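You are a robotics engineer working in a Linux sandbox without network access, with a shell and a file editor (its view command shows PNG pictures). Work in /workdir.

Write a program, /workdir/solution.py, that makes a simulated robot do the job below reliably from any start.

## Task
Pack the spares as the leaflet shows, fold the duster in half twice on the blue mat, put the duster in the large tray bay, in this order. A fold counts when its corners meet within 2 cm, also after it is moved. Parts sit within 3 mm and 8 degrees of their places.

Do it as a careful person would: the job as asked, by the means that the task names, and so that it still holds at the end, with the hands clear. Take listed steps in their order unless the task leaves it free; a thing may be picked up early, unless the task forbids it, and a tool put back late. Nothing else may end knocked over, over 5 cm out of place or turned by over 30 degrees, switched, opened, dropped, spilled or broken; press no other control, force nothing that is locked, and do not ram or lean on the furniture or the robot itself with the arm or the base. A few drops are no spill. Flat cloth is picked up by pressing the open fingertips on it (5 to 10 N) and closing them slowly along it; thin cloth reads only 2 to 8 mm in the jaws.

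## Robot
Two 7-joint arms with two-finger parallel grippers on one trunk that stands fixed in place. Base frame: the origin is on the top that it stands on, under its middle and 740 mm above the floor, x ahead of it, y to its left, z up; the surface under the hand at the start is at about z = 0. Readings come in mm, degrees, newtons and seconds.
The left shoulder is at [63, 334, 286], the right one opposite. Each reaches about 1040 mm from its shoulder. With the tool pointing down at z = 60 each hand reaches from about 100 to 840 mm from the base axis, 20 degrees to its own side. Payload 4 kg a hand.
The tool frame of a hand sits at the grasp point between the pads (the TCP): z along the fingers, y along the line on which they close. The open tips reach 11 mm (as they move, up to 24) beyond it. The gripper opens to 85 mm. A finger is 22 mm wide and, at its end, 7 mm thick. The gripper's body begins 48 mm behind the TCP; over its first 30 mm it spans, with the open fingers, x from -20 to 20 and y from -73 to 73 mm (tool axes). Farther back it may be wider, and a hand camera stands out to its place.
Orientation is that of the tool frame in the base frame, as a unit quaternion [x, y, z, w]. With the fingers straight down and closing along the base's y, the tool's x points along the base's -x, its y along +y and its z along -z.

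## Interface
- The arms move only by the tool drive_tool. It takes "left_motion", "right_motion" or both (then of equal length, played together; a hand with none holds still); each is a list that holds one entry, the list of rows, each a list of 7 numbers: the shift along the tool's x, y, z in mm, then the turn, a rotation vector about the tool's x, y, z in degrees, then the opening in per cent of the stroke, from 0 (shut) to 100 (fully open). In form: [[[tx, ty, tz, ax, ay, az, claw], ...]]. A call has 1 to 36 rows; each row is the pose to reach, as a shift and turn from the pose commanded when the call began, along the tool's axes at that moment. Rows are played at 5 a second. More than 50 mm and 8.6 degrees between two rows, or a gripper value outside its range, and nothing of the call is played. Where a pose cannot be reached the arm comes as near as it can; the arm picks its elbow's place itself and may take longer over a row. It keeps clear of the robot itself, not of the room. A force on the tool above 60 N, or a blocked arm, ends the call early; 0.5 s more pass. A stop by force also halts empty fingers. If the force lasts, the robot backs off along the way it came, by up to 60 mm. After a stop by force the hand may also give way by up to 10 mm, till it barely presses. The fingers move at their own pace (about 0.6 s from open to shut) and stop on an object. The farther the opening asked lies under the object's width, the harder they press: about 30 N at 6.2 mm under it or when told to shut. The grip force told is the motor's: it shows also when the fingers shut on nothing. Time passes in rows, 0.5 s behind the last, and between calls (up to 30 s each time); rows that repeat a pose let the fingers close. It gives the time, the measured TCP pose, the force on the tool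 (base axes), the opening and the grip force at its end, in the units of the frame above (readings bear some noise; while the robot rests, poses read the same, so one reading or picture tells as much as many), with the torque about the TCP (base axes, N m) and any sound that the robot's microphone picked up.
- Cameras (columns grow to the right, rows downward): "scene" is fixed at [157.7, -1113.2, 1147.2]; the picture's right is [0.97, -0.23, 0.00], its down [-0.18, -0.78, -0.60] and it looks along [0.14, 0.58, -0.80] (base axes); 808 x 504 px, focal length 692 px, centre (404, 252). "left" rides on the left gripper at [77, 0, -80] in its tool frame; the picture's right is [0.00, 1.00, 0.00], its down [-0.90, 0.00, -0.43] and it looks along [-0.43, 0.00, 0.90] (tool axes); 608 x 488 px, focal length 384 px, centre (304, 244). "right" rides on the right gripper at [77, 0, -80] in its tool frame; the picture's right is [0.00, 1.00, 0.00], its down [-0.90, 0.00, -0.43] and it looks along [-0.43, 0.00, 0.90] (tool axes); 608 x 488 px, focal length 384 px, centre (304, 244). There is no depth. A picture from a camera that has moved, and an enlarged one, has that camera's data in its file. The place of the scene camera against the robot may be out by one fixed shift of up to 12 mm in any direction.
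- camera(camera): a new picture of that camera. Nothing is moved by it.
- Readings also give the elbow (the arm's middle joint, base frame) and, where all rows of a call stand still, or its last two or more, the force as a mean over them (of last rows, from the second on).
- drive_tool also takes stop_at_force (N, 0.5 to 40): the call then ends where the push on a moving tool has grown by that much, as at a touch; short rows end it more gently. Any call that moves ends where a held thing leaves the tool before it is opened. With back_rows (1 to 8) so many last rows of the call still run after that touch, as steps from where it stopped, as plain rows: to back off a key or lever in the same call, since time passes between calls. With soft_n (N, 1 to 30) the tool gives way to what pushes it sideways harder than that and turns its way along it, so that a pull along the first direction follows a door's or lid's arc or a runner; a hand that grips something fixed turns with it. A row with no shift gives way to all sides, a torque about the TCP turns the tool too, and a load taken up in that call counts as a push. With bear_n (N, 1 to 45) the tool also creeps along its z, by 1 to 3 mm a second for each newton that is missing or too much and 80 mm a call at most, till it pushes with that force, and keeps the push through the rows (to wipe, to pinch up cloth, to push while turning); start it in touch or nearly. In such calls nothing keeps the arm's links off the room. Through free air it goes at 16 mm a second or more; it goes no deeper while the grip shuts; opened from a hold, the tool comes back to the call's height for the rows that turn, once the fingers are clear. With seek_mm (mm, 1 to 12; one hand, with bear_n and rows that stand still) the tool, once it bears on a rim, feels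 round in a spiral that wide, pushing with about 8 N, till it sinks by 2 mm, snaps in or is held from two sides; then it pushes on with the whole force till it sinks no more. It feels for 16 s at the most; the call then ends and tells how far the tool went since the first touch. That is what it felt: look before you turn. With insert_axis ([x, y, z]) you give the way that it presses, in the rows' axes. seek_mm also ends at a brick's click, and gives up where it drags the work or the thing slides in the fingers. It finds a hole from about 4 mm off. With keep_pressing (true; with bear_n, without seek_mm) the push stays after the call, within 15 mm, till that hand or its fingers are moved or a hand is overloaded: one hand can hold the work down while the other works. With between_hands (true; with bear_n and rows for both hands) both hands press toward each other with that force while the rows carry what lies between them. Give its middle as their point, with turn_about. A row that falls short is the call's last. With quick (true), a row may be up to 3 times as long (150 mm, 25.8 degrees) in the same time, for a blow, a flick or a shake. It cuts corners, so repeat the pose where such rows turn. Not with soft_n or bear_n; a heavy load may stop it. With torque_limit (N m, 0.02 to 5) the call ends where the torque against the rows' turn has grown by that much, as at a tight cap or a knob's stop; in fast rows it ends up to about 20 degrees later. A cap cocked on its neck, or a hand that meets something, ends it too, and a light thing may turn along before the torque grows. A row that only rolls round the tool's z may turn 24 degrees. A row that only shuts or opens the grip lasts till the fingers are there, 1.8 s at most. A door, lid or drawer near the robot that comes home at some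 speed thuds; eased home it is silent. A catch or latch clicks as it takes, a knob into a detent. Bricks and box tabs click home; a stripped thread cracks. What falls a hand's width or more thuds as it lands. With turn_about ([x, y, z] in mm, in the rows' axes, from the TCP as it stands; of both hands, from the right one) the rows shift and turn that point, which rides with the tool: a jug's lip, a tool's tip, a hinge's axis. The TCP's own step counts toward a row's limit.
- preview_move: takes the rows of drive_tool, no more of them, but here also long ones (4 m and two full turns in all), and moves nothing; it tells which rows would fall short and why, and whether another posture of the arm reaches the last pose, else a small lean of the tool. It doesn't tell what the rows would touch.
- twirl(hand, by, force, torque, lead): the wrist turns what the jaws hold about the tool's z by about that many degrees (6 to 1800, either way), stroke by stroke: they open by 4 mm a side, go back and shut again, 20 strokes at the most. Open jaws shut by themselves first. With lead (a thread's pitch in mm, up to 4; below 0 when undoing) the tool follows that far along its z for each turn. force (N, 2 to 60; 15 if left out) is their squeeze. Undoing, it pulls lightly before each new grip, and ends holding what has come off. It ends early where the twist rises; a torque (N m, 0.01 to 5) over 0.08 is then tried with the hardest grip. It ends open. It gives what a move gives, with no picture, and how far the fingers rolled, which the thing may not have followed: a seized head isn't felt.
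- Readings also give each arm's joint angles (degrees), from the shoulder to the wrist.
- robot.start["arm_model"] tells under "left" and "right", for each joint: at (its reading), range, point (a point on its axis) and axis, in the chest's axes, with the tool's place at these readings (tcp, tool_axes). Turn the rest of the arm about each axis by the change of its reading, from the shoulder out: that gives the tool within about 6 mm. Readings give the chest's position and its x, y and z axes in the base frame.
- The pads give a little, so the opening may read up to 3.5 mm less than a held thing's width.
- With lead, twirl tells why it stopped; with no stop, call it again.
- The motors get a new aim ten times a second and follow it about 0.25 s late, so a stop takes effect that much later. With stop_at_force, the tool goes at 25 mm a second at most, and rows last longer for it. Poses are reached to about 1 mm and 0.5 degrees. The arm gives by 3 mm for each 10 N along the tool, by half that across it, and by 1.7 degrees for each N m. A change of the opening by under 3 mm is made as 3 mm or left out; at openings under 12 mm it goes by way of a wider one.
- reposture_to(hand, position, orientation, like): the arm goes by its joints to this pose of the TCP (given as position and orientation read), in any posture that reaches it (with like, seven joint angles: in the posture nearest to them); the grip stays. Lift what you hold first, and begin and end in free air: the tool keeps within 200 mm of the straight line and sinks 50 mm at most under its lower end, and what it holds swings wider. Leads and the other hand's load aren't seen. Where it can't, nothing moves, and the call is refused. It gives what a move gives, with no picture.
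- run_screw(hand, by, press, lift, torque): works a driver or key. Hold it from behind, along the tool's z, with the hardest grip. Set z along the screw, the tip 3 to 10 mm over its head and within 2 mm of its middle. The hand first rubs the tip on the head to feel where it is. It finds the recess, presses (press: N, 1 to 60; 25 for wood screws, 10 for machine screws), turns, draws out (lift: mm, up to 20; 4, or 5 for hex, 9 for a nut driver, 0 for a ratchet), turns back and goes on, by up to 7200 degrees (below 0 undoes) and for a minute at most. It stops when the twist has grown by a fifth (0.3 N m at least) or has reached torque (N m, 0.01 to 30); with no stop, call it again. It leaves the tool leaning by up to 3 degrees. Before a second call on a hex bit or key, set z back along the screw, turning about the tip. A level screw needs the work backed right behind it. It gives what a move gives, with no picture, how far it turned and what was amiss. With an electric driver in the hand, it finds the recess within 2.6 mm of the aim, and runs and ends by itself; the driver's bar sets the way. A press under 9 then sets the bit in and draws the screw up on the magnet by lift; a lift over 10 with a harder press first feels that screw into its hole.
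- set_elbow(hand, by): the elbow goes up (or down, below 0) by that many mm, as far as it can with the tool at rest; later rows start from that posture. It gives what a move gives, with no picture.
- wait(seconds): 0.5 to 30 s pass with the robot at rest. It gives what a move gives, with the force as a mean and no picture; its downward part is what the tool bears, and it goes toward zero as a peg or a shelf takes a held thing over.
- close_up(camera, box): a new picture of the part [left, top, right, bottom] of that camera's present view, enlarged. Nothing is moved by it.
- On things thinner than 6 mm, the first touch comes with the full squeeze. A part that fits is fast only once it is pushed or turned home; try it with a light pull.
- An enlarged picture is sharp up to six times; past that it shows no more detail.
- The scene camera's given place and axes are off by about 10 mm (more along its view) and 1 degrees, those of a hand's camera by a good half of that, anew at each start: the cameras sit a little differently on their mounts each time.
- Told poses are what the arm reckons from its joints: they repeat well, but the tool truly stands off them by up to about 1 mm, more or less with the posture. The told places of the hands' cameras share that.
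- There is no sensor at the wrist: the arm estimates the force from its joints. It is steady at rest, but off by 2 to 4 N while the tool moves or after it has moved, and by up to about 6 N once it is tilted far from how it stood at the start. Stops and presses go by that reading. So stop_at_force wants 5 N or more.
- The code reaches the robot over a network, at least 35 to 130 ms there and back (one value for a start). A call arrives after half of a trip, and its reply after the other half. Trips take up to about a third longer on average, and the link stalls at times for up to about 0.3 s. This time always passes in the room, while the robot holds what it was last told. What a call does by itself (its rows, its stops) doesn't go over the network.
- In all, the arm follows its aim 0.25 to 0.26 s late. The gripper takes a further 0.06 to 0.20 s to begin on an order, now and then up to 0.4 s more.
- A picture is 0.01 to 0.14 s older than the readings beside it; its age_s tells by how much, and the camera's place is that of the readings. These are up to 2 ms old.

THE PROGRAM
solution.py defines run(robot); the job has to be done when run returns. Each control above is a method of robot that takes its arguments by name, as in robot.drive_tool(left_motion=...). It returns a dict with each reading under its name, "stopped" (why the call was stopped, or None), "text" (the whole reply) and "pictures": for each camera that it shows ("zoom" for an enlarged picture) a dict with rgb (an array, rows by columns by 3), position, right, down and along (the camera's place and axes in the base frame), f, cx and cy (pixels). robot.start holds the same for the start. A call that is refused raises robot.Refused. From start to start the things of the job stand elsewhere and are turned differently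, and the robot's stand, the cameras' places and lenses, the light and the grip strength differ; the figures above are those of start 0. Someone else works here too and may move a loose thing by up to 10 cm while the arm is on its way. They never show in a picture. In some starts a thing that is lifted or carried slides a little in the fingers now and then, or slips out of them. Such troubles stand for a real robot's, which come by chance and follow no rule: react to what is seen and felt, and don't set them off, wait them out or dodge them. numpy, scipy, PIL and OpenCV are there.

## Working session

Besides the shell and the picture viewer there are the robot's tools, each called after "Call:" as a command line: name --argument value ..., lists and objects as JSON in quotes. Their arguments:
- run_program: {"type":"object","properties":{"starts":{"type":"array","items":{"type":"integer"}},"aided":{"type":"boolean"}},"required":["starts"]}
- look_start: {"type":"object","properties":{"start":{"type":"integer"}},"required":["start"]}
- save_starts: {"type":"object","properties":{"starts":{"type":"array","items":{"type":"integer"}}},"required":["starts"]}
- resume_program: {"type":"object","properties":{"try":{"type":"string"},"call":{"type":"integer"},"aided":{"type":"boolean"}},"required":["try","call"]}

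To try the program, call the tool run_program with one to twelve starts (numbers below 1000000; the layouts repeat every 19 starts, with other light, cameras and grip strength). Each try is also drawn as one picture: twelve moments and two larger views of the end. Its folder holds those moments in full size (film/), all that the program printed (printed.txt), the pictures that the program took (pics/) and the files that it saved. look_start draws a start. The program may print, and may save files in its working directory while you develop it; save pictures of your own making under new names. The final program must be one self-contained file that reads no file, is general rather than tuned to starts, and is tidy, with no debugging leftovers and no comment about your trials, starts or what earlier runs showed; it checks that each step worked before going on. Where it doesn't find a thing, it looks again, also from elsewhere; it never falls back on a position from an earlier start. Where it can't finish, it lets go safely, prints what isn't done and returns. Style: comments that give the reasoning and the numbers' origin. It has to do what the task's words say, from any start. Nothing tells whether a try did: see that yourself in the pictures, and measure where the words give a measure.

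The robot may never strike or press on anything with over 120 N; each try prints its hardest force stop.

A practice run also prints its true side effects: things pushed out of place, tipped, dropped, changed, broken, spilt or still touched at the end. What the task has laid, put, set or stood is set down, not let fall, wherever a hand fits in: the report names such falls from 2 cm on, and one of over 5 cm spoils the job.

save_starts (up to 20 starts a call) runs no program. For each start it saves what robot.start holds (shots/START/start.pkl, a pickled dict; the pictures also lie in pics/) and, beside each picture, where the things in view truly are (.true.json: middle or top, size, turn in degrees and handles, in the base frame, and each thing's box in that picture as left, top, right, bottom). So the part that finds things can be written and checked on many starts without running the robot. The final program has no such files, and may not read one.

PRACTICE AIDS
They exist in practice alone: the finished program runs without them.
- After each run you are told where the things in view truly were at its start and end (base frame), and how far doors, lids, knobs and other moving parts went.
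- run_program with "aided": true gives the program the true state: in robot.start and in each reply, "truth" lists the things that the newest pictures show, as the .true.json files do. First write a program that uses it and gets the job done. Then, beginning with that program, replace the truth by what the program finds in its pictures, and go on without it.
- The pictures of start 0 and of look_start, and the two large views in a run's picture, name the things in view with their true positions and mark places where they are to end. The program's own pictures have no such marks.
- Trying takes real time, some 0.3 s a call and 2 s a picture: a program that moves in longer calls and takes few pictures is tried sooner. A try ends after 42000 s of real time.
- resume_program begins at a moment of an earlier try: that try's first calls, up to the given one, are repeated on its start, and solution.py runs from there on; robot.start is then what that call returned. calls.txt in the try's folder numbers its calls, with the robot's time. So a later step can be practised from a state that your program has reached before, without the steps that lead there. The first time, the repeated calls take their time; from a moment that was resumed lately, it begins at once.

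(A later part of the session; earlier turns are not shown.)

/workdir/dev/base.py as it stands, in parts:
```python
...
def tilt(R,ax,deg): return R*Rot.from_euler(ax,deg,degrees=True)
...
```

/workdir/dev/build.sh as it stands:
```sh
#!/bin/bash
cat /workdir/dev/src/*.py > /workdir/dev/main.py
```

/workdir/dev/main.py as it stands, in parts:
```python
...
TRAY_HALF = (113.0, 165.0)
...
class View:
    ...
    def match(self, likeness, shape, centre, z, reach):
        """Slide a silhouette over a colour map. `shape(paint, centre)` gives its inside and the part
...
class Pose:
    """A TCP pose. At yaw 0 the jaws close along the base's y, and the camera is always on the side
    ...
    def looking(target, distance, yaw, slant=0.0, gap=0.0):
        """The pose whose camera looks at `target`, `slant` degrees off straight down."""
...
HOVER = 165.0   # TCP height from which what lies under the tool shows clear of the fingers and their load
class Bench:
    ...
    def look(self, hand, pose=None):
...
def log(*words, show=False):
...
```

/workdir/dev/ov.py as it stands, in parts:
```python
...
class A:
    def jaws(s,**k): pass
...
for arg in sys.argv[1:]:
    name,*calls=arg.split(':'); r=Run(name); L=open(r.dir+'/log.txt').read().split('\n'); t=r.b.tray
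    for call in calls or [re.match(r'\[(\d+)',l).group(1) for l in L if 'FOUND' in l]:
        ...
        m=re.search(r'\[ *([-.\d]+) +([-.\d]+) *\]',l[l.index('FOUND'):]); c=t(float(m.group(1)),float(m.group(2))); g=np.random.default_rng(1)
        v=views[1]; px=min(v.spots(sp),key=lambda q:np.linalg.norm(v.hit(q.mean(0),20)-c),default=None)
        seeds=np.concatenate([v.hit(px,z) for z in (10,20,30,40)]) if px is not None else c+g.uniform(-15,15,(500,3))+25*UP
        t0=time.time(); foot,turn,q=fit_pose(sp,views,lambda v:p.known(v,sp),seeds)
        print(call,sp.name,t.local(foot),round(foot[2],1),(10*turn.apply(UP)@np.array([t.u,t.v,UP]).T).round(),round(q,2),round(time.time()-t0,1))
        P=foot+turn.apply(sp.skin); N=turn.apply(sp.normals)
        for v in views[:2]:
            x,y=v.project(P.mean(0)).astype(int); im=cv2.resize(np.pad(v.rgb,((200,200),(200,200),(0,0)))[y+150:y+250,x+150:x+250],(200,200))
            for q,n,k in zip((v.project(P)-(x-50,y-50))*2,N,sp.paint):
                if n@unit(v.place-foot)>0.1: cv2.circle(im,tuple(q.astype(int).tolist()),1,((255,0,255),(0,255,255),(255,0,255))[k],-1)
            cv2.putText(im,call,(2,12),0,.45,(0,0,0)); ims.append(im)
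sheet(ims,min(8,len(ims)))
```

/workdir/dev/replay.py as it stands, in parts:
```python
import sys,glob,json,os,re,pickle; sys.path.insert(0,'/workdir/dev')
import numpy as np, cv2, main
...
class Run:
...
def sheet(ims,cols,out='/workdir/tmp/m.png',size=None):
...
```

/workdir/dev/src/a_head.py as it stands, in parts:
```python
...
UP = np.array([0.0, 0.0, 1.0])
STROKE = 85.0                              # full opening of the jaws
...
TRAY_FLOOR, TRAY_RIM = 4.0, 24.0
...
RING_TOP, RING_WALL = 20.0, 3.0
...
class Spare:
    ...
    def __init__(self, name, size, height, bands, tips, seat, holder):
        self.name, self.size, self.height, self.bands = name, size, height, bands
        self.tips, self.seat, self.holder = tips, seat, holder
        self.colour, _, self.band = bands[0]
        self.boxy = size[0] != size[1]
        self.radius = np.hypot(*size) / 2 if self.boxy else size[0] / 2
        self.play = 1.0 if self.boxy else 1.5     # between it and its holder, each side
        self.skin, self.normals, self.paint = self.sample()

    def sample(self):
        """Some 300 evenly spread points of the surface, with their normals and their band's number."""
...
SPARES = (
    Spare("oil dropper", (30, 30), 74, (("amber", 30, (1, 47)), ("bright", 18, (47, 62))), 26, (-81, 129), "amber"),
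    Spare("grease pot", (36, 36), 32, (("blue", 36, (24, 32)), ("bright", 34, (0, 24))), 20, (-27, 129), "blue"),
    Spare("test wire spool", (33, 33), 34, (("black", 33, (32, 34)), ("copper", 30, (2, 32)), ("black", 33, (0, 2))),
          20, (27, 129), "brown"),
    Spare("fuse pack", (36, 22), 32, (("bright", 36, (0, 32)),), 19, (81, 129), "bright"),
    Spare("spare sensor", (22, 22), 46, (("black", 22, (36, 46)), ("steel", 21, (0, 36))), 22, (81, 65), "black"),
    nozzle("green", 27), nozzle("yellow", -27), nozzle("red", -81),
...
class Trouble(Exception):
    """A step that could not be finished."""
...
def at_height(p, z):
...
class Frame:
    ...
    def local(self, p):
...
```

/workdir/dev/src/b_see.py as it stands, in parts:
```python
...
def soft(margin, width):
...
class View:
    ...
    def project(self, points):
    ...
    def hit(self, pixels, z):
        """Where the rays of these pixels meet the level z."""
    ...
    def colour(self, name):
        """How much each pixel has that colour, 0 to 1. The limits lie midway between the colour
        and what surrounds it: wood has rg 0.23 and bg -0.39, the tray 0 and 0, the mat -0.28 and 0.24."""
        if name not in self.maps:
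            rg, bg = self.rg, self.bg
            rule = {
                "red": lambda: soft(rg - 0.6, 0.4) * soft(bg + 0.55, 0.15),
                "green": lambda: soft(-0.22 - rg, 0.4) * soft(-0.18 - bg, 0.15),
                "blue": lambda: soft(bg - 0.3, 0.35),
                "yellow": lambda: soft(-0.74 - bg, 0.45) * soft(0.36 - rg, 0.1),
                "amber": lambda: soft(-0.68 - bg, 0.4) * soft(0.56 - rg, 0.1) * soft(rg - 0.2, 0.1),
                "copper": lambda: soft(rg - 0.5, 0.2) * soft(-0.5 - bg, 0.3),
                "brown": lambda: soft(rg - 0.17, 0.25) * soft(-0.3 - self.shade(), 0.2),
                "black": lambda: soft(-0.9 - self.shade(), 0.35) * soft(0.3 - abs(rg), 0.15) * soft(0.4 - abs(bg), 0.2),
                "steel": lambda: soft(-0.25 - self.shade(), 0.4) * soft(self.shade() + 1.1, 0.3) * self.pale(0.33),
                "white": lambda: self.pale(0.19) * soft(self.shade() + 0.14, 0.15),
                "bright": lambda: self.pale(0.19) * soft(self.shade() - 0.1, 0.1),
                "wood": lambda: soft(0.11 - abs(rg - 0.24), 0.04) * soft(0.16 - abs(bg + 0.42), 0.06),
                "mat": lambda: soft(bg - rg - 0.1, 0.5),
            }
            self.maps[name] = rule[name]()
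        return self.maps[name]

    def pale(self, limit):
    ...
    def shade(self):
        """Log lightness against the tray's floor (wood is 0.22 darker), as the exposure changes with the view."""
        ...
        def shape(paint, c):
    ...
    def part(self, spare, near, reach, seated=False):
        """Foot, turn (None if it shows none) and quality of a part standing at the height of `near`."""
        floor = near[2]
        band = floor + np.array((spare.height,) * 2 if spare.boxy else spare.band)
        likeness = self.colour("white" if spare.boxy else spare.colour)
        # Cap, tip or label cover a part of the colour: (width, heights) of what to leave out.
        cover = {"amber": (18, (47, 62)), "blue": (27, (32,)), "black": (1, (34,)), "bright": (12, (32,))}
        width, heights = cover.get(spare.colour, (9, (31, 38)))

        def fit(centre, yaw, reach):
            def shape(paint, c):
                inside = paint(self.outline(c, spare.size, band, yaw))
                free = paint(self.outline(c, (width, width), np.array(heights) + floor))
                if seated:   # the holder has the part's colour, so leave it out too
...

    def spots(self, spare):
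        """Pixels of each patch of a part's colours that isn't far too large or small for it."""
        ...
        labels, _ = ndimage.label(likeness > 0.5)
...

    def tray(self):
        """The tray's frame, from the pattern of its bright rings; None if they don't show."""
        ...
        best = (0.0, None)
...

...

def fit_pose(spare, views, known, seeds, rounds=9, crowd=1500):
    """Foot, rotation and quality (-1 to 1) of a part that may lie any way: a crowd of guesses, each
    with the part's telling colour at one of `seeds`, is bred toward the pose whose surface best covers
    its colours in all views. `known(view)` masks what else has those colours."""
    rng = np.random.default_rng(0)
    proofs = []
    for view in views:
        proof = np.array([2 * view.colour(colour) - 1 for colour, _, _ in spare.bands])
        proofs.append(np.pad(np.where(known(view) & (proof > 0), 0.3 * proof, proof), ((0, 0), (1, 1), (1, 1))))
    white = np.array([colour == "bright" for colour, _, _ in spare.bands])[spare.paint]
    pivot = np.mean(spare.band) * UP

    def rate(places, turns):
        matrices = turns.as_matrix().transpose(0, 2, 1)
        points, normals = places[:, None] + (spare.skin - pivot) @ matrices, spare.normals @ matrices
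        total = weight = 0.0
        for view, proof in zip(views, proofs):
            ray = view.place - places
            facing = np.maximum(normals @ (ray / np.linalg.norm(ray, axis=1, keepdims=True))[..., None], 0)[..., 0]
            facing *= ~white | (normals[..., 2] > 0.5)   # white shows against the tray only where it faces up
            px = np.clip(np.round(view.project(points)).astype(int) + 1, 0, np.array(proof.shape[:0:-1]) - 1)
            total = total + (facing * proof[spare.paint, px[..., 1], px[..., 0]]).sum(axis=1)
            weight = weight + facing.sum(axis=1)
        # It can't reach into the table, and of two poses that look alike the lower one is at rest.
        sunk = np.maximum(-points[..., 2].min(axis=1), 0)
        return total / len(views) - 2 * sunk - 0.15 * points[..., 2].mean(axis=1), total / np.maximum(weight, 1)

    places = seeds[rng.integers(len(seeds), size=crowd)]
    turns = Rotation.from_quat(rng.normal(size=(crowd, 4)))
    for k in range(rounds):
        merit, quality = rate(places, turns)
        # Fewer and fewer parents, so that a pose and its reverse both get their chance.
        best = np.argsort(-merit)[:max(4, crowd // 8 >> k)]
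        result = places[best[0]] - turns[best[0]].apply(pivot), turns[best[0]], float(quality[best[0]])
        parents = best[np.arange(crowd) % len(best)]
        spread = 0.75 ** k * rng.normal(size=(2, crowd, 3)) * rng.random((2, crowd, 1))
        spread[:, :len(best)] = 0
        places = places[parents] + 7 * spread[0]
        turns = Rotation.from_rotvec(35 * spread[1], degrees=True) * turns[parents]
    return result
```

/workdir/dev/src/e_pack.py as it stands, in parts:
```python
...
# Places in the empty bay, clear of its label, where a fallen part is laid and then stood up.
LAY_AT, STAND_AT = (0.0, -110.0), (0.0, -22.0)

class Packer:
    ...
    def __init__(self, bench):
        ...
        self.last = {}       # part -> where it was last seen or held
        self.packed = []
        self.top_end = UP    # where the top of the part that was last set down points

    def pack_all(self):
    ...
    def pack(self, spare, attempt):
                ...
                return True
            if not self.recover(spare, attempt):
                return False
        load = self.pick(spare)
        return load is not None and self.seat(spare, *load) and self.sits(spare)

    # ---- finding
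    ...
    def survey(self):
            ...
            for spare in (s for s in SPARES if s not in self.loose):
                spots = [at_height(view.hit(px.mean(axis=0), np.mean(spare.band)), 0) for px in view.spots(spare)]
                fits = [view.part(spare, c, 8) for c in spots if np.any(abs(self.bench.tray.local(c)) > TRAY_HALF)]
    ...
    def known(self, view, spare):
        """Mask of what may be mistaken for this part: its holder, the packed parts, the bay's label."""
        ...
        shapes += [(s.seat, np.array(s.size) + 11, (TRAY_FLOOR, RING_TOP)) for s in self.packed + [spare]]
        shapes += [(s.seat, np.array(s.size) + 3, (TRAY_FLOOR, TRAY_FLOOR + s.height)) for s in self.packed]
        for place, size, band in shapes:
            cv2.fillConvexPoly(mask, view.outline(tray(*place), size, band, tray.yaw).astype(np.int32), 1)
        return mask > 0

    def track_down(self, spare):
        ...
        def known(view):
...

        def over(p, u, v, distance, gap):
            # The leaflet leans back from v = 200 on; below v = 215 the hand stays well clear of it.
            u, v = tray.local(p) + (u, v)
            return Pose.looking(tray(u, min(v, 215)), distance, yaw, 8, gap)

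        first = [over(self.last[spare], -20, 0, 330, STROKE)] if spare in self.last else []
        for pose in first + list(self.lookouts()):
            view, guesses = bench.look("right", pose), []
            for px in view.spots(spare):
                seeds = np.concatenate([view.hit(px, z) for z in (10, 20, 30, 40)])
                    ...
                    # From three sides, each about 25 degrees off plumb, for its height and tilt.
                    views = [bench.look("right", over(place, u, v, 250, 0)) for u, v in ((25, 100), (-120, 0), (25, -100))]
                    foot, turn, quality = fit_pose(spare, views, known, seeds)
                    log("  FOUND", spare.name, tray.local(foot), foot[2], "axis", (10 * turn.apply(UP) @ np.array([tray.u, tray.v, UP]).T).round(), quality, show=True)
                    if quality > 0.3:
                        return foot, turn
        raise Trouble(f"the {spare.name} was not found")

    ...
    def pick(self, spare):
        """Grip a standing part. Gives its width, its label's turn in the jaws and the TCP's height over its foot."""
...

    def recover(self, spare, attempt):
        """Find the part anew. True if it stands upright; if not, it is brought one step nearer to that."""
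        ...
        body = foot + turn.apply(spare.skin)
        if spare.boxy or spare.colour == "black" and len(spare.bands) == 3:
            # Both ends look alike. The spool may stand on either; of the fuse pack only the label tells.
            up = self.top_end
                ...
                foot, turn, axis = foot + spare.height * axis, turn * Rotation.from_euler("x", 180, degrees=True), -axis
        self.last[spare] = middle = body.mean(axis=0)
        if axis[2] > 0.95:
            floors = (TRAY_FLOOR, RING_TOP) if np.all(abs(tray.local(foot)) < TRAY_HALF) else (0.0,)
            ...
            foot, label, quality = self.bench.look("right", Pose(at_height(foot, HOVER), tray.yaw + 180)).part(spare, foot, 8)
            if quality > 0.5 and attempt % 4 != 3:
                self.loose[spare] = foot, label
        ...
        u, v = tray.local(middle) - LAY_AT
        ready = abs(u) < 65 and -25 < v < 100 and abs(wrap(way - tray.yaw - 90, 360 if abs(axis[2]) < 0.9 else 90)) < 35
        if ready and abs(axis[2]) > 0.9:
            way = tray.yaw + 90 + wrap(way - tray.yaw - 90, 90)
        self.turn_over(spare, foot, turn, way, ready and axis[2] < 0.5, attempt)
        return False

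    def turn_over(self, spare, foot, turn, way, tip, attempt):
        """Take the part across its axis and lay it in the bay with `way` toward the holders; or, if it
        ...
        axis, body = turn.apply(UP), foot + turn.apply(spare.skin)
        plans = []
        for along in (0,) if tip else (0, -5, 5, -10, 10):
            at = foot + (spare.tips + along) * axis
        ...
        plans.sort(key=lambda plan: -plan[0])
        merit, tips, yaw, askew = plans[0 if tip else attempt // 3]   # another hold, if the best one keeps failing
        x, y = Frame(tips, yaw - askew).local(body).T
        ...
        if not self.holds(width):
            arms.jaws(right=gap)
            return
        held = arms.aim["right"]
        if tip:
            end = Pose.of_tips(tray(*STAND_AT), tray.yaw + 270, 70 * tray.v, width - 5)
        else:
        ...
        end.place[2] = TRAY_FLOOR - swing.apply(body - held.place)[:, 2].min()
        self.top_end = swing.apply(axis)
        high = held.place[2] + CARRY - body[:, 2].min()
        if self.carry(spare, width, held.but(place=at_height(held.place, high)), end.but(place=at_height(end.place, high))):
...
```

```bash
cd /workdir; sed -i 's/for v in views\[:2\]:/for v in views:/; s/sheet(ims,min(8,len(ims)))/sheet(ims,min(9,len(ims)),size=(180,180))/' dev/ov.py; python dev/ov.py 040_start2:67:91 040_start3:107:155:267:418:442:563:581
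```

```text
67 oil dropper [  -0.1 -135.2] 25.5 [-0. 10. -2.] 0.46 0.6
91 oil dropper [-8.9 63.9] 60.4 [-4. -1. -9.] -0.21 0.6
107 grease pot [  38.1 -116.9] 35.1 [-1. -3. -9.] 0.27 0.6
155 grease pot [ -5.2 -10.8] 2.8 [ 0.  0. 10.] 0.42 0.6
267 test wire spool [-3.1 -9.3] 1.7 [-0. -1. 10.] 0.46 0.6
418 fuse pack [-18.2 -34.9] 35.8 [-3. -6. -8.] 0.06 0.6
442 fuse pack [ 12.3 -11.9] 16.3 [-10.   1.   1.] 0.63 0.6
563 spare sensor [57.7 48.2] 10.8 [-9.  3.  0.] 0.33 0.6
581 spare sensor [-13.6 173.8] 10.0 [ 9. -5.  0.] 0.65 0.6
```

View /workdir/tmp/m.png

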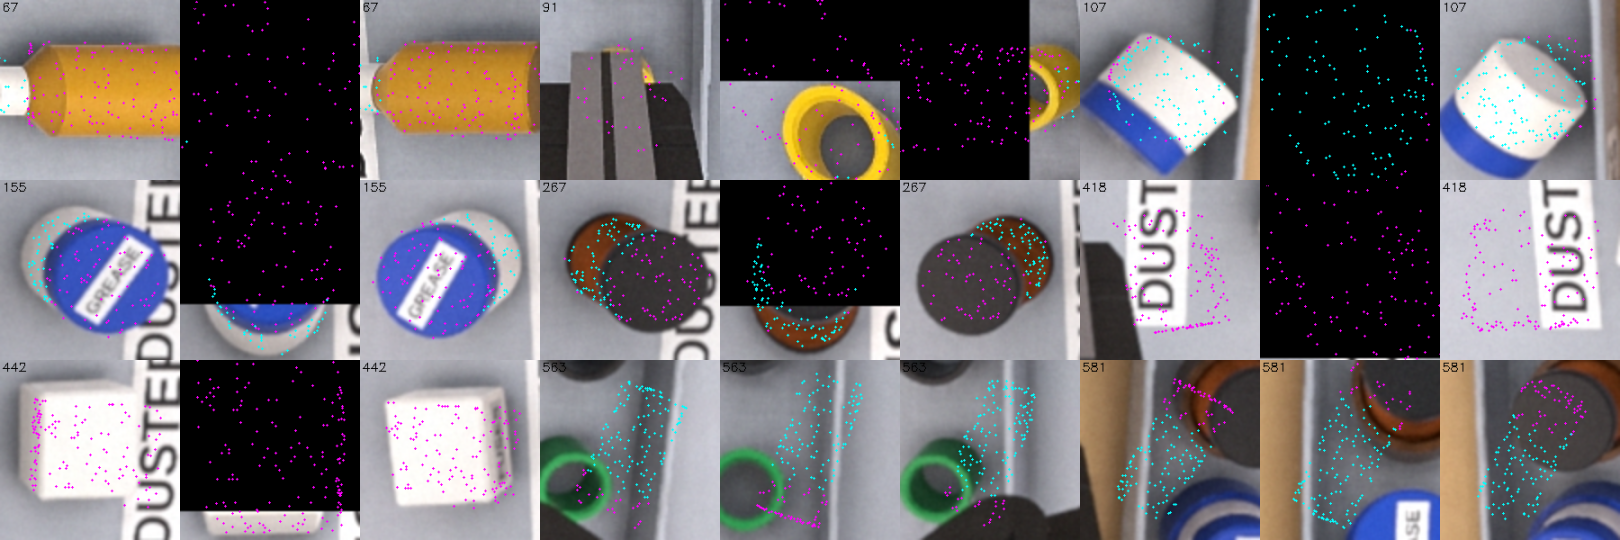

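```bash
cd /workdir; python - <<'E'
p='dev/src/a_head.py'; s=open(p).read()
s=s.replace('''(("amber", 30, (1, 47)), ("bright", 18, (47, 62))), 26, (-81, 129), "amber"),''','''(("amber", 30, (1, 47)), ("amber", 23, (47, 52)), ("bright", 16, (52, 64))),
          26, (-81, 129), "amber"),''')
s=s.replace('''        self.boxy = size[0] != size[1]
''','''        self.boxy = size[0] != size[1]
        self.two_headed = bands[0][0] == bands[-1][0]   # both ends look alike from afar
''')
open(p,'w').write(s)
p='dev/src/b_see.py'; s=open(p).read()
i=s.index("def fit_pose")
s=s[:i]+'''def fit_pose(spare, views, known, seeds, rounds=9, crowd=1500):
    """Foot, rotation and quality (-1 to 1) of a part that may lie any way: a crowd of guesses, each
    with the part's telling colour at one of `seeds`, is bred toward the pose whose surface best covers
    its colours in all views. `known(view)` masks what else may have those colours."""
    rng = np.random.default_rng(0)
    proofs = []
    for view in views:
        proof = np.array([2 * view.colour(colour) - 1 for colour, _, _ in spare.bands])
        proofs.append(np.pad(np.where(known(view) & (proof > 0), 0.2 * proof, proof), ((0, 0), (1, 1), (1, 1))))
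    colours = np.array([colour for colour, _, _ in spare.bands])[spare.paint]
    pivot = np.mean(spare.band) * UP
    telling = (colours == spare.colour) | (colours == "copper")
    trust = np.where(colours == "steel", 0.4, 1.0)   # steel mirrors what is round it and looks like a shadow

    def rate(places, turns):
        matrices = turns.as_matrix().transpose(0, 2, 1)
        points, normals = places[:, None] + (spare.skin - pivot) @ matrices, spare.normals @ matrices
        agreed = shown = 0.0
        for view, proof in zip(views, proofs):
            ray = view.place - places
            facing = np.maximum(normals @ (ray / np.linalg.norm(ray, axis=1, keepdims=True))[..., None], 0)[..., 0]
            facing *= (colours != "bright") | (normals[..., 2] > 0.5)   # white shows against the tray only facing up
            px = np.clip(np.round(view.project(points)).astype(int) + 1, 0, np.array(proof.shape[:0:-1]) - 1)
            agreed = agreed + facing * proof[spare.paint, px[..., 1], px[..., 0]] / len(views)
            shown = shown + facing / len(views)
        # It can't reach into the table, and of two poses that look alike it is in the lower, resting one.
        sunk = np.maximum(-points[..., 2].min(axis=1), 0)
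        upward = abs(matrices[:, :, 2])
        resting = upward.max(axis=1) if spare.boxy else np.maximum(upward[:, 2], np.hypot(upward[:, 0], upward[:, 1]))
        merit = agreed @ trust - 2 * sunk - 0.15 * points[..., 2].mean(axis=1) + 5 * resting ** 60
        return merit, agreed @ telling / (shown @ telling + 1)

    places = seeds[rng.integers(len(seeds), size=crowd)]
    # Two thirds of the guesses begin standing or lying flat, the rest anyhow.
    tilts = np.c_[rng.uniform(0, 360, crowd), 90 * rng.integers(3, size=crowd), 90 * rng.integers(2, size=crowd)]
    tilts[::3, 1:] = rng.uniform(0, 180, tilts[::3, 1:].shape)
    turns = Rotation.from_euler("ZYZ", tilts, degrees=True)
    for k in range(rounds):
        merit, quality = rate(places, turns)
        # Fewer and fewer parents, so that a pose and its reverse both get their chance.
        best = np.argsort(-merit)[:max(4, crowd // 8 >> k)]
        result = places[best[0]] - turns[best[0]].apply(pivot), turns[best[0]], float(quality[best[0]])
        parents = best[np.arange(crowd) % len(best)]
        spread = 0.75 ** k * rng.normal(size=(2, crowd, 3)) * rng.random((2, crowd, 1))
        spread[1, rng.random(crowd) < 0.5, :2] = 0   # half of the children only swivel
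        spread[:, :len(best)] = 0
        places = places[parents] + 7 * spread[0]
        turns = Rotation.from_rotvec(35 * spread[1], degrees=True) * turns[parents]
    return result
'''
open(p,'w').write(s)
p='dev/src/e_pack.py'; s=open(p).read()
s=s.replace("LAY_AT, STAND_AT = (0.0, -110.0), (0.0, -22.0)","LAY_AT, STAND_AT = (0.0, -115.0), (0.0, -15.0)")
s=s.replace('''        self.packed = []
''','''        self.packed = []
        self.misses = 0      # grips that failed since a part was last set down
''',1)
s=s.replace('''        shapes += [(s.seat, np.array(s.size) + 3, (TRAY_FLOOR, TRAY_FLOOR + s.height)) for s in self.packed]
''','''        shapes += [(s.seat, np.array(s.size) + 3, (TRAY_FLOOR, TRAY_FLOOR + s.height)) for s in self.packed]
        if spare.colour == "black":   # the fingers, and the shade in the small rings
            mask[285:] = 1
            shapes += [(s.seat, s.size, (RING_TOP,)) for s in SPARES if s.radius < 12]
''')
s=s.replace('''        def over(p, u, v, distance, gap):
            # The leaflet leans back from v = 200 on; below v = 215 the hand stays well clear of it.
            u, v = tray.local(p) + (u, v)
            return Pose.looking(tray(u, min(v, 215)), distance, yaw, 8, gap)

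        first = [over(self.last[spare], -20, 0, 330, STROKE)] if spare in self.last else []''','''        def over(p, aside, slant, distance, gap):
            # The leaflet leans back from v = 200 on; below v = 215 the hand stays well clear of it.
            u, v = tray.local(p) + (-25, aside)
            return Pose.looking(tray(u, min(v, 215), 20), distance, yaw, slant, gap)

        first = [over(self.last[spare], 0, 15, 330, STROKE)] if spare in self.last else []''')
s=s.replace('''views = [bench.look("right", over(place, u, v, 250, 0)) for u, v in ((25, 100), (-120, 0), (25, -100))]''','''views = [bench.look("right", over(place, aside, slant, 250, 0)) for aside, slant in ((100, 10), (0, 35), (-100, 10))]''')
s=s.replace("if quality > 0.3:\n                        return foot, turn","if quality > 0.25:\n                        return foot, turn")
s=s.replace('''if spare.boxy or spare.colour == "black" and len(spare.bands) == 3:
            # Both ends look alike. The spool''','''if spare.two_headed:
            # The spool''')
s=s.replace("if axis[2] > 0.95:","if axis[2] > 0.9:").replace("if quality > 0.5 and attempt % 4 != 3:","if quality > 0.5 and self.misses < 2:")
s=s.replace("self.recover(spare, attempt)","self.recover(spare)").replace("def recover(self, spare, attempt)","def recover(self, spare)")
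s=s.replace("ready and axis[2] < 0.5, attempt)","ready and axis[2] < 0.5)").replace("way, tip, attempt):","way, tip):")
s=s.replace("plans[0 if tip else attempt // 3]","plans[0 if tip else self.misses]")
s=s.replace('''        load = self.pick(spare)
''','''        load = self.pick(spare)
        self.misses = self.misses + 1 if load is None else 0
''')
s=s.replace('''            arms.jaws(right=gap)
            return
        held = arms.aim["right"]
''','''            arms.jaws(right=gap)
            self.misses += 1
            return
        held, self.misses = arms.aim["right"], 0
''').replace("# grips that failed since a part was last set down","# grips that have failed in a row")
s=s.replace('''        plans = []
        for along''','''        if tip:   # it rests on the bay's floor, which is known better than the pictures give its height
            foot, body = (p + (TRAY_FLOOR - body[:, 2].min()) * UP for p in (foot, body))
        plans = []
        for along''')
open(p,'w').write(s)
E
bash dev/build.sh;  python dev/ov.py 040_start3:563:581:442:155 
```

```text
563 spare sensor [38.8 49.3] 11.3 [-9.  3.  0.] -0.27 0.6
581 spare sensor [ 71.2 167.8] 13.8 [-10.  -3.   0.] 0.15 0.6
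442 fuse pack [15.  -7.6] 12.9 [-10.   0.  -0.] 0.58 0.6
155 grease pot [-4.3 -9.5] 2.1 [-0. -0. 10.] 0.42 0.6
```

Call:
run_program --starts '[2,3,4]'

```text
start 2: the program ran to its end; ended at 164 s after 109 calls; force stops 0; side effects: none; picture: runs/041_start2/film.png
truly, at the start (base frame, mm): spares tray middle [389.0, -438.0, 12.0], turned -45.0 degrees; red wire nozzle middle [576.0, -645.0, 23.0], turned -29.0 degrees; yellow wire nozzle middle [417.0, -675.0, 23.0], turned -8.0 degrees; green wire nozzle middle [534.0, -682.0, 23.0], turned -29.0 degrees; spare sensor middle [573.0, -487.0, 23.0], turned -34.0 degrees; oil dropper middle [662.0, -529.0, 37.0], turned -29.0 degrees; grease pot middle [477.0, -666.0, 16.0], turned -54.0 degrees; test wire spool middle [530.0, -533.0, 17.0], turned -51.0 degrees; fuse pack middle [505.0, -614.0, 16.0], turned -10.0 degrees; duster middle [184.0, -192.0, 23.0], its own corners [[86.0, -217.0, 16.0], [173.0, -241.0, 5.0], [193.0, -240.0, 18.0], [220.0, -118.0, 4.0]], 24% lying open; large tray bay top [344.0, -483.0, 4.0], turned -45.0 degrees; leaflet middle [563.0, -163.0, 133.0], turned -52.0 degrees
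truly, at the end (base frame, mm): spares tray middle [389.0, -438.0, 12.0], turned -45.0 degrees; red wire nozzle middle [576.0, -645.0, 23.0], turned -29.0 degrees; yellow wire nozzle middle [417.0, -675.0, 23.0], turned -8.0 degrees; green wire nozzle middle [534.0, -682.0, 23.0], turned -29.0 degrees; spare sensor middle [573.0, -487.0, 23.0], turned -34.0 degrees; oil dropper middle [374.0, -452.0, 41.0], turned 147.0 degrees; grease pot middle [477.0, -666.0, 16.0], turned -54.0 degrees; test wire spool middle [530.0, -533.0, 17.0], turned -51.0 degrees; fuse pack middle [505.0, -614.0, 16.0], turned -10.0 degrees; duster middle [184.0, -192.0, 23.0], its own corners [[86.0, -217.0, 16.0], [173.0, -241.0, 5.0], [193.0, -240.0, 18.0], [220.0, -118.0, 4.0]], 24% lying open; blue mat top [159.0, -202.0, 3.0], turned -45.0 degrees; large tray bay top [344.0, -483.0, 4.0], turned -45.0 degrees; leaflet middle [563.0, -163.0, 133.0], turned -52.0 degrees
TROUBLE the oil dropper was not found
|oil:nfLnfTnff

start 3: the program ran to its end; ended at 905 s after 670 calls; force stops 0; side effects: none; picture: runs/041_start3/film.png
truly, at the start (base frame, mm): spares tray middle [389.0, -438.0, 12.0], turned -45.0 degrees; red wire nozzle middle [581.0, -627.0, 23.0], turned -62.0 degrees; yellow wire nozzle middle [387.0, -651.0, 23.0], turned -61.0 degrees; green wire nozzle middle [572.0, -583.0, 23.0], turned -32.0 degrees; spare sensor middle [640.0, -463.0, 23.0], turned -20.0 degrees; oil dropper middle [648.0, -558.0, 37.0], turned -32.0 degrees; grease pot middle [454.0, -704.0, 16.0], turned -15.0 degrees; test wire spool middle [543.0, -535.0, 17.0], turned -78.0 degrees; fuse pack middle [472.0, -638.0, 16.0], turned -56.0 degrees; duster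 middle [184.0, -192.0, 23.0], its own corners [[86.0, -217.0, 16.0], [173.0, -241.0, 5.0], [193.0, -240.0, 18.0], [220.0, -118.0, 4.0]], 24% lying open; blue mat top [159.0, -201.0, 3.0], turned -45.0 degrees; large tray bay top [344.0, -483.0, 4.0], turned -45.0 degrees; leaflet middle [614.0, -139.0, 133.0], turned -54.0 degrees
truly, at the end (base frame, mm): spares tray middle [382.0, -438.0, 12.0], turned -45.0 degrees; red wire nozzle middle [581.0, -627.0, 23.0], turned -62.0 degrees; yellow wire nozzle middle [387.0, -651.0, 23.0], turned -61.0 degrees; green wire nozzle middle [572.0, -583.0, 23.0], turned -32.0 degrees; spare sensor middle [510.0, -430.0, 15.0], turned 64.0 degrees; oil dropper middle [416.0, -288.0, 41.0], turned -37.0 degrees; grease pot middle [455.0, -326.0, 20.0], turned -45.0 degrees; test wire spool middle [493.0, -364.0, 21.0], turned -135.0 degrees; fuse pack middle [532.0, -402.0, 20.0], turned -45.0 degrees; duster middle [184.0, -192.0, 23.0], its own corners [[86.0, -217.0, 16.0], [173.0, -241.0, 5.0], [193.0, -240.0, 18.0], [220.0, -118.0, 4.0]], 24% lying open; large tray bay top [338.0, -483.0, 4.0], turned -45.0 degrees; leaflet middle [614.0, -139.0, 133.0], turned -54.0 degrees
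TROUBLE the spare sensor could not be packed
|oil:nf.|gre:nfLnfTnf.|tes:nfLnfTnf.|fus:nfLnfTnfTnfLnfTnfLnf.|spa:nfLnfLnfLnfLnfLbnfLnfLbnfLnfLnfLnfL

start 4: the program ran to its end; ended at 162 s after 109 calls; force stops 0; side effects: none; picture: runs/041_start4/film.png
truly, at the start (base frame, mm): spares tray middle [354.0, -403.0, 12.0], turned -45.0 degrees; red wire nozzle middle [575.0, -557.0, 23.0], turned -39.0 degrees; yellow wire nozzle middle [421.0, -592.0, 23.0], turned -28.0 degrees; green wire nozzle middle [384.0, -618.0, 23.0], turned -31.0 degrees; spare sensor middle [600.0, -439.0, 23.0], turned -41.0 degrees; oil dropper middle [596.0, -509.0, 37.0], turned -61.0 degrees; grease pot middle [436.0, -653.0, 16.0], turned -18.0 degrees; test wire spool middle [504.0, -490.0, 17.0], turned -46.0 degrees; fuse pack middle [447.0, -523.0, 16.0], turned -40.0 degrees; duster middle [148.0, -157.0, 23.0], its own corners [[51.0, -182.0, 16.0], [137.0, -205.0, 5.0], [158.0, -205.0, 18.0], [185.0, -83.0, 4.0]], 24% lying open; blue mat top [124.0, -166.0, 3.0], turned -45.0 degrees; large tray bay top [309.0, -448.0, 4.0], turned -45.0 degrees; leaflet middle [580.0, -166.0, 133.0], turned -54.0 degrees
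truly, at the end (base frame, mm): spares tray middle [353.0, -403.0, 12.0], turned -45.0 degrees; red wire nozzle middle [575.0, -557.0, 23.0], turned -39.0 degrees; yellow wire nozzle middle [421.0, -592.0, 23.0], turned -28.0 degrees; green wire nozzle middle [384.0, -618.0, 23.0], turned -31.0 degrees; spare sensor middle [600.0, -439.0, 23.0], turned -41.0 degrees; oil dropper middle [339.0, -418.0, 41.0], turned 12.0 degrees; grease pot middle [436.0, -653.0, 16.0], turned -18.0 degrees; test wire spool middle [504.0, -490.0, 17.0], turned -46.0 degrees; fuse pack middle [447.0, -523.0, 16.0], turned -40.0 degrees; duster middle [148.0, -157.0, 23.0], its own corners [[51.0, -182.0, 16.0], [137.0, -205.0, 5.0], [158.0, -205.0, 18.0], [185.0, -83.0, 4.0]], 24% lying open; blue mat top [124.0, -166.0, 3.0], turned -45.0 degrees; large tray bay top [309.0, -448.0, 4.0], turned -45.0 degrees; leaflet middle [580.0, -166.0, 133.0], turned -54.0 degrees
TROUBLE the oil dropper was not found
|oil:nfLnfTnff
```

```bash
cd /workdir; grep "FOUND" runs/041_start2/log.txt | tail -2 | cut -c1-100; grep "FOUND\|TIP\|LAY\|blocked\|DROP\|width" runs/041_start3/log.txt | grep -A75 "DROP fuse" | sed 's/fuse pack\|spare sensor//; s/  */ /g' | grep -v "width 3" | cut -c1-70 | head -26
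cat > tmp/b.py <<'E'
import sys,time; sys.path.insert(0,'/workdir/dev')
from replay import *
r=Run('041_start2'); ims=[]
n=[int(re.match(r'\[(\d+)',l).group(1)) for l in open(r.dir+'/log.txt') if 'FOUND' in l][2]
k=r.nums.index(n)
for n in r.nums[k-3:k+1]: v=r.view(n); ims+=[v.rgb]
r=Run('041_start3')
n=[int(re.match(r'\[(\d+)',l).group(1)) for l in open(r.dir+'/log.txt') if 'FOUND spare' in l][0]
k=r.nums.index(n)
for n in r.nums[k-3:k+1]: v=r.view(n); ims+=[v.rgb]
sheet(ims,4,size=(400,320))
E
python tmp/b.py
```

```text
[91]   FOUND oil dropper [ -2.3 -20.5] 0.34 axis [ 0. -0. 10.] -0.06
[99]   FOUND oil dropper [-20.6  61.4] 64.21 axis [ -0.   0. -10.] -0.51
[266] DROP 88.88 4.01
[278] FOUND [ 34.8 -24. ] 19.95 axis [10. -3. -0.] 0.97
[278] LAY 3 [ 47.2 -27.9] 15.44 118.15 22.73 36.73
[284] width 22 17.9
[302] FOUND [ 1.4 -133.2] 19.24 axis [-0. 10. -0.] 0.98
[302] TIP 3 [ 0.5 -114.3] 18.05 228.44 22.16 36.16
[308] width 22 17.9
[326] FOUND [-1.8 -6.6] 18.22 axis [ 2. -10. -0.] 0.84
[326] TIP 3 [ 0.9 -19.3] 18.05 237.92 22.01 36.01
[330] width 22 17.7
[348] FOUND [-0.8 -4.2] 18.17 axis [ 1. -10. -0.] 0.96
[348] LAY 3 [ 0.2 -23.2] 14.15 48.83 22.01 36.01
[354] width 22 17.9
[372] FOUND [ -1.8 -103.5] 19.31 axis [ 0. -10. -0.] 0.97
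[372] TIP 3 [ -1.6 -116.5] 18.36 226.95 22.25 36.25
[378] width 22 18.3
[396] FOUND [ 4.6 -34.9] 18.19 axis [-2. 10. 0.] 0.84
[396] LAY 3 [ 1.7 -22.2] 14.19 58.66 22 36
[402] width 22 19.1
[420] FOUND [ -0.8 -117.1] 1.74 axis [ 0. 0. 10.] 0.87
[458] DROP 75.98 38.09
[470] FOUND [109.9 65.1] 10.92 axis [-5. 8. 0.] 0.56
[470] LAY -3.02 [98.2 83.7] 25.5 78.05 20.52 34.52
[475] width 16 0
[489] FOUND [109.5 64.1] 11.04 axis [-5. 8. 0.] 0.54
[489] LAY -3.44 [100.6 78.6] 21.5 57.69 20.34 33
```

View /workdir/tmp/m.png

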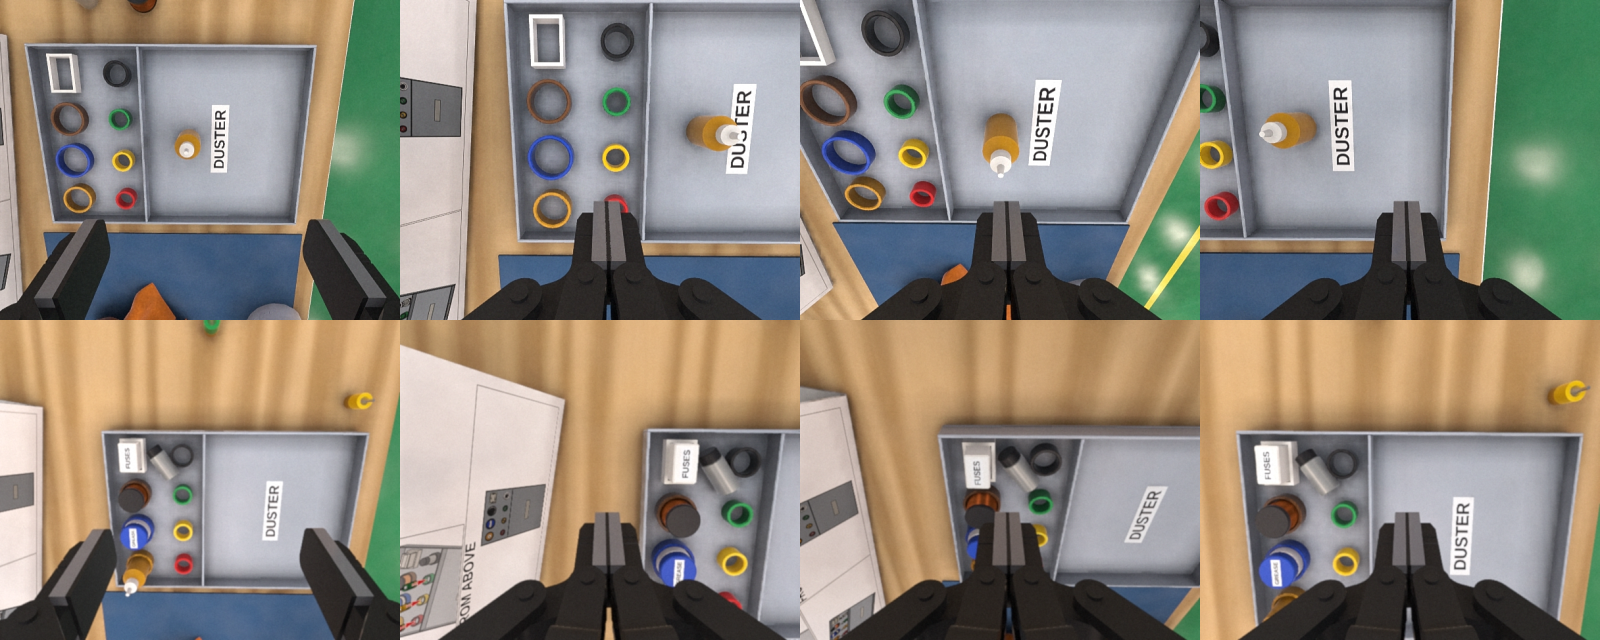

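```bash
cd /workdir; python - <<'E'
p='dev/src/b_see.py'; s=open(p).read()
s=s.replace('''"amber": lambda: soft(-0.68 - bg, 0.4) * soft(0.56 - rg, 0.1) * soft(rg - 0.2, 0.1),''','''"amber": lambda: soft(rg - bg - 0.95, 0.4) * soft(0.56 - rg, 0.1) * soft(rg - 0.2, 0.1),''')
s=s.replace('''"steel": lambda: soft(-0.25 - self.shade(), 0.4) * soft(self.shade() + 1.1, 0.3) * self.pale(0.33),''','''"steel": lambda: (soft(cv2.GaussianBlur(rg - bg, (0, 0), 1.5) - 0.06, 0.06) * soft(0.5 - rg + bg, 0.15)
                                  * soft(self.shade() + 1.0, 0.3)),''')
open(p,'w').write(s)
E
bash dev/build.sh
cat > tmp/b.py <<'E'
import sys,time; sys.path.insert(0,'/workdir/dev')
from replay import *
ims=[]
for run,key,j,col in (('041_start3','FOUND spare',0,'steel'),('041_start3','FOUND fuse',2,'steel'),('041_start3','FOUND grease',1,'steel'),('041_start2','FOUND oil',2,'amber')):
    r=Run(run); n=[int(re.match(r'\[(\d+)',l).group(1)) for l in open(r.dir+'/log.txt') if key in l][j]
    v=r.view(n); ims+=[v.rgb[60:300,20:320],255*np.dstack([v.colour(col),v.colour('bright'),v.colour('black')])[60:300,20:320]]
sheet(ims,4)
E
python tmp/b.py
```

```text
(no output)
```

View /workdir/tmp/m.png

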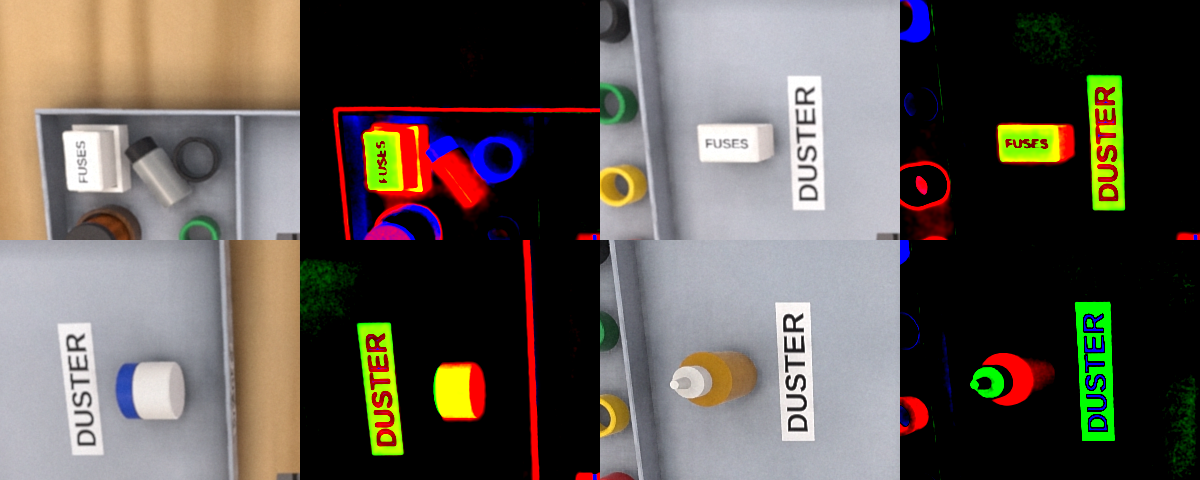

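```bash
cd /workdir; python - <<'E'
p='dev/src/a_head.py'; s=open(p).read()
s=s.replace('("bright", 16,','("plain", 16,').replace('("bright", 34,','("plain", 34,').replace('(("bright", 36,','(("plain", 36,').replace('("steel", 21','("plain", 21')
s=s.replace('''        self.skin, self.normals, self.paint = self.sample()
''','''        self.skin, self.normals, self.paint = self.sample()
        self.colours = np.array([colour for colour, _, _ in bands])[self.paint]
''')
open(p,'w').write(s)
p='dev/src/b_see.py'; s=open(p).read()
i=s.index('                "steel"'); j=s.index('                "white"')
s=s[:i]+'''                # Steel and white plastic: the tray, which sets the white balance, is 0.12 bluer than they are.
                "plain": lambda: np.maximum(self.colour("bright") * soft(rg - bg - 0.01, 0.04), soft(0.5 - rg + bg, 0.15)
                                            * soft(cv2.GaussianBlur(rg - bg, (0, 0), 1.5) - 0.06, 0.06) * soft(self.shade() + 1, 0.3)),
'''+s[j:]
s=s.replace('"bright": (12, (32,))','"plain": (12, (32,))')
i=s.index("    def spots(self"); j=s.index("    def tray(self")
s=s[:i]+'''    def spots(self, colour):
        """Pixels of each patch of a colour that isn't far too large or small for a part."""
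        labels, _ = ndimage.label(ndimage.binary_opening(self.colour(colour) > 0.5, np.ones((4, 4))))
        for k, box in enumerate(ndimage.find_objects(labels), 1):
            pixels = np.argwhere(labels[box] == k)[:, ::-1] + (box[1].start, box[0].start)
            centre = self.hit(pixels.mean(axis=0), 20)
            area = len(pixels) * ((centre - self.place) @ self.axes[:, 2] / self.f) ** 2
            if 50 < area < 5000 and np.linalg.norm(centre - self.place) < 900:
                yield pixels

'''+s[j:]
s=s.replace("def fit_pose(spare, views, known, seeds,","def fit_pose(spare, views, known, colour, seeds,").replace("quality (-1 to 1) of a part that may lie any way: a crowd of guesses, each\n    with the part's telling colour at","quality (0 to 1) of a part that may lie any way: a crowd of guesses, each\n    with its stretch of that `colour` at")
s=s.replace("2 * view.colour(colour) - 1 for colour, _, _ in spare.bands","2 * view.colour(band[0]) - 1 for band in spare.bands")
i=s.index("    colours = np.array([colour for"); j=s.index("    def rate(")
s=s[:i]+'''    pivot = spare.skin[spare.colours == colour, 2].mean() * UP
    telling = (spare.colours == spare.colour) | (spare.colours == "copper")

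'''+s[j:]
s=s.replace('''            facing *= (colours != "bright") | (normals[..., 2] > 0.5)   # white shows against the tray only facing up
''','')
s=s.replace("        agreed = shown = 0.0\n","        agreed = matched = shown = 0.0\n")
s=s.replace('''            agreed = agreed + facing * proof[spare.paint, px[..., 1], px[..., 0]] / len(views)
            shown = shown + facing / len(views)
''','''            votes = facing * proof[spare.paint, px[..., 1], px[..., 0]]
            agreed += votes.sum(axis=1) / len(views)
            matched += np.maximum(votes, 0) @ telling
            shown += facing @ telling
''')
s=s.replace("merit = agreed @ trust - 2","merit = agreed - 2").replace("return merit, agreed @ telling / (shown @ telling + 1)","return merit, matched / (shown + 1)")
open(p,'w').write(s)
p='dev/src/e_pack.py'; s=open(p).read()
s=s.replace("for px in view.spots(spare)]",'for px in view.spots(spare.colour)]')
i=s.index("            for px in view.spots(spare):"); j=s.index("        raise Trouble(f\"the {spare.name} was not found\")")
s=s[:i]+'''            for colour in {c for c, _, _ in spare.bands if c == spare.colour or np.mean(spare.colours == c) > 0.45}:
                for px in view.spots(colour):
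                    seeds = np.concatenate([view.hit(px, z) for z in (10, 20, 30, 40)])
                    u, v = tray.local(seeds.mean(axis=0))
                    if u > -160 and v < 260:   # not the duster, nor the leaflet's drawings
                        foot, turn, quality = fit_pose(spare, [view], known, colour, seeds, 5, 400)
                        place = foot + turn.apply(spare.skin.mean(axis=0))
                        if quality > 0.25:
                            guesses.append((quality - np.hypot(*(place - self.last.get(spare, place))[:2]) / 500, place, colour, seeds))
            for _, place, colour, seeds in sorted(guesses, key=lambda g: -g[0])[:3]:
                if all(np.linalg.norm((place - p)[:2]) > 15 for p in tried):
                    tried.append(place)
                    # From three sides, each about 25 degrees off plumb, for its height and tilt.
                    views = [bench.look("right", over(place, aside, slant, 250, 0)) for aside, slant in ((100, 10), (0, 30), (-100, 10))]
                    foot, turn, quality = fit_pose(spare, views, known, colour, seeds)
                    log("  FOUND", spare.name, tray.local(foot), foot[2], "axis", (10 * turn.apply(UP) @ np.array([tray.u, tray.v, UP]).T).round(), quality, show=True)
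                    if quality > 0.33:
                        return foot, turn
'''+s[j:]
i=s.index("        if spare.two_headed:"); j=s.index("        self.last[spare] = middle")
s=s[:i]+'''        if spare.two_headed:
            # The spool may stand on either end. Of the fuse pack only the label tells the top; while that
            # is out of sight, any side will do for it, as long as all quarter turns go the same way.
            up = UP if abs(axis[2]) > 0.9 else self.top_end
            if spare.boxy:
                top = at_height(body.mean(axis=0), body[:, 2].max())
                printed = self.bench.look("right", Pose(at_height(top, HOVER), tray.yaw + 180)).printed(top)
                up = UP if printed else -UP if abs(axis[2]) > 0.9 else self.top_end
            if axis @ up < 0:
                foot, turn, axis = foot + spare.height * axis, turn * Rotation.from_euler("x", 180, degrees=True), -axis
'''+s[j:]
open(p,'w').write(s)
p='dev/ov.py'; s=open(p).read()
s=s.replace("v.spots(sp)","v.spots(sp.colour)").replace("lambda v:p.known(v,sp),seeds","lambda v:p.known(v,sp),sp.colour,seeds").replace("((255,0,255),(0,255,255),(255,0,255))","((255,0,255),(0,255,255),(0,255,0))")
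open(p,'w').write(s)
E
bash dev/build.sh; python dev/ov.py 041_start2:91 041_start3:278:302:326:348:396:470:489
```

```text
91 oil dropper [ -1.8 -19.2] 0.0 [ 0. -0. 10.] 0.42 0.7
278 fuse pack [ 39.  -20.2] 20.6 [ 9. -4. -0.] 0.96 0.6
302 fuse pack [   2.4 -100.6] 19.7 [ -0. -10.  -0.] 0.95 0.6
326 fuse pack [ 3.7 -4.3] 19.1 [  0. -10.  -0.] 0.9 0.6
348 fuse pack [ 3.6 -2.4] 19.7 [ -0. -10.  -0.] 0.95 0.6
396 fuse pack [ 3.3 -6.8] 18.1 [  0. -10.   0.] 0.89 0.6
470 spare sensor [55.7 78.8] 13.6 [ 8.  6. -0.] 0.85 0.6
489 spare sensor [55.1 79.2] 13.1 [ 9.  5. -0.] 0.85 0.6
```

```bash
cd /workdir; python - <<'E'
p='dev/src/e_pack.py'; s=open(p).read()
i=s.index("        if spare.two_headed:"); j=s.index("        self.last[spare] = middle")
s=s[:i]+'''        if spare.two_headed:
            # The spool may stand on either end. Of the fuse pack only the label tells the top; while that
            # is out of sight any side will do for it, as long as all quarter turns go the same way.
            up = tray.v if abs(axis[2]) < 0.9 else -UP if spare.boxy else UP
            if axis @ up < 0:
                foot, turn, axis = foot + spare.height * axis, turn * Rotation.from_euler("x", 180, degrees=True), -axis
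        top = at_height(body.mean(axis=0), body[:, 2].max())
        upright = self.bench.look("right", Pose(at_height(top, HOVER), tray.yaw + 180)).printed(top) if spare.boxy else axis[2] > 0.9
'''+s[j:]
s=s.replace('''        if axis[2] > 0.9:
            floors = (TRAY_FLOOR, RING_TOP) if np.all(abs(tray.local(foot)) < TRAY_HALF) else (0.0,)
            foot = at_height(foot + np.mean(spare.band) * axis, min(floors, key=lambda z: abs(z - foot[2])))
            foot, label, quality = self.bench.look("right", Pose(at_height(foot, HOVER), tray.yaw + 180)).part(spare, foot, 8)
            if quality > 0.5 and self.misses < 2:
                self.loose[spare] = foot, label
''','''        if upright:
            floors = (TRAY_FLOOR, RING_TOP) if np.all(abs(tray.local(middle)) < TRAY_HALF) else (0.0,)
            near = at_height(middle, min(floors, key=lambda z: abs(z - body[:, 2].min())))
            near, label, quality = self.bench.look("right", Pose(at_height(near, HOVER), tray.yaw + 180)).part(spare, near, 8)
            if quality > 0.5 and self.misses < 2:
                self.loose[spare] = near, label
''')
s=s.replace("-25 < v < 100","-25 < v < 120").replace("ready and axis[2] < 0.5)","ready and not upright and axis[2] < 0.5)")
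s=s.replace("        self.top_end = UP    # where the top of the part that was last set down points\n","").replace("        self.top_end = swing.apply(axis)\n","")
open(p,'w').write(s)
E
bash dev/build.sh
```

```text
(no output)
```

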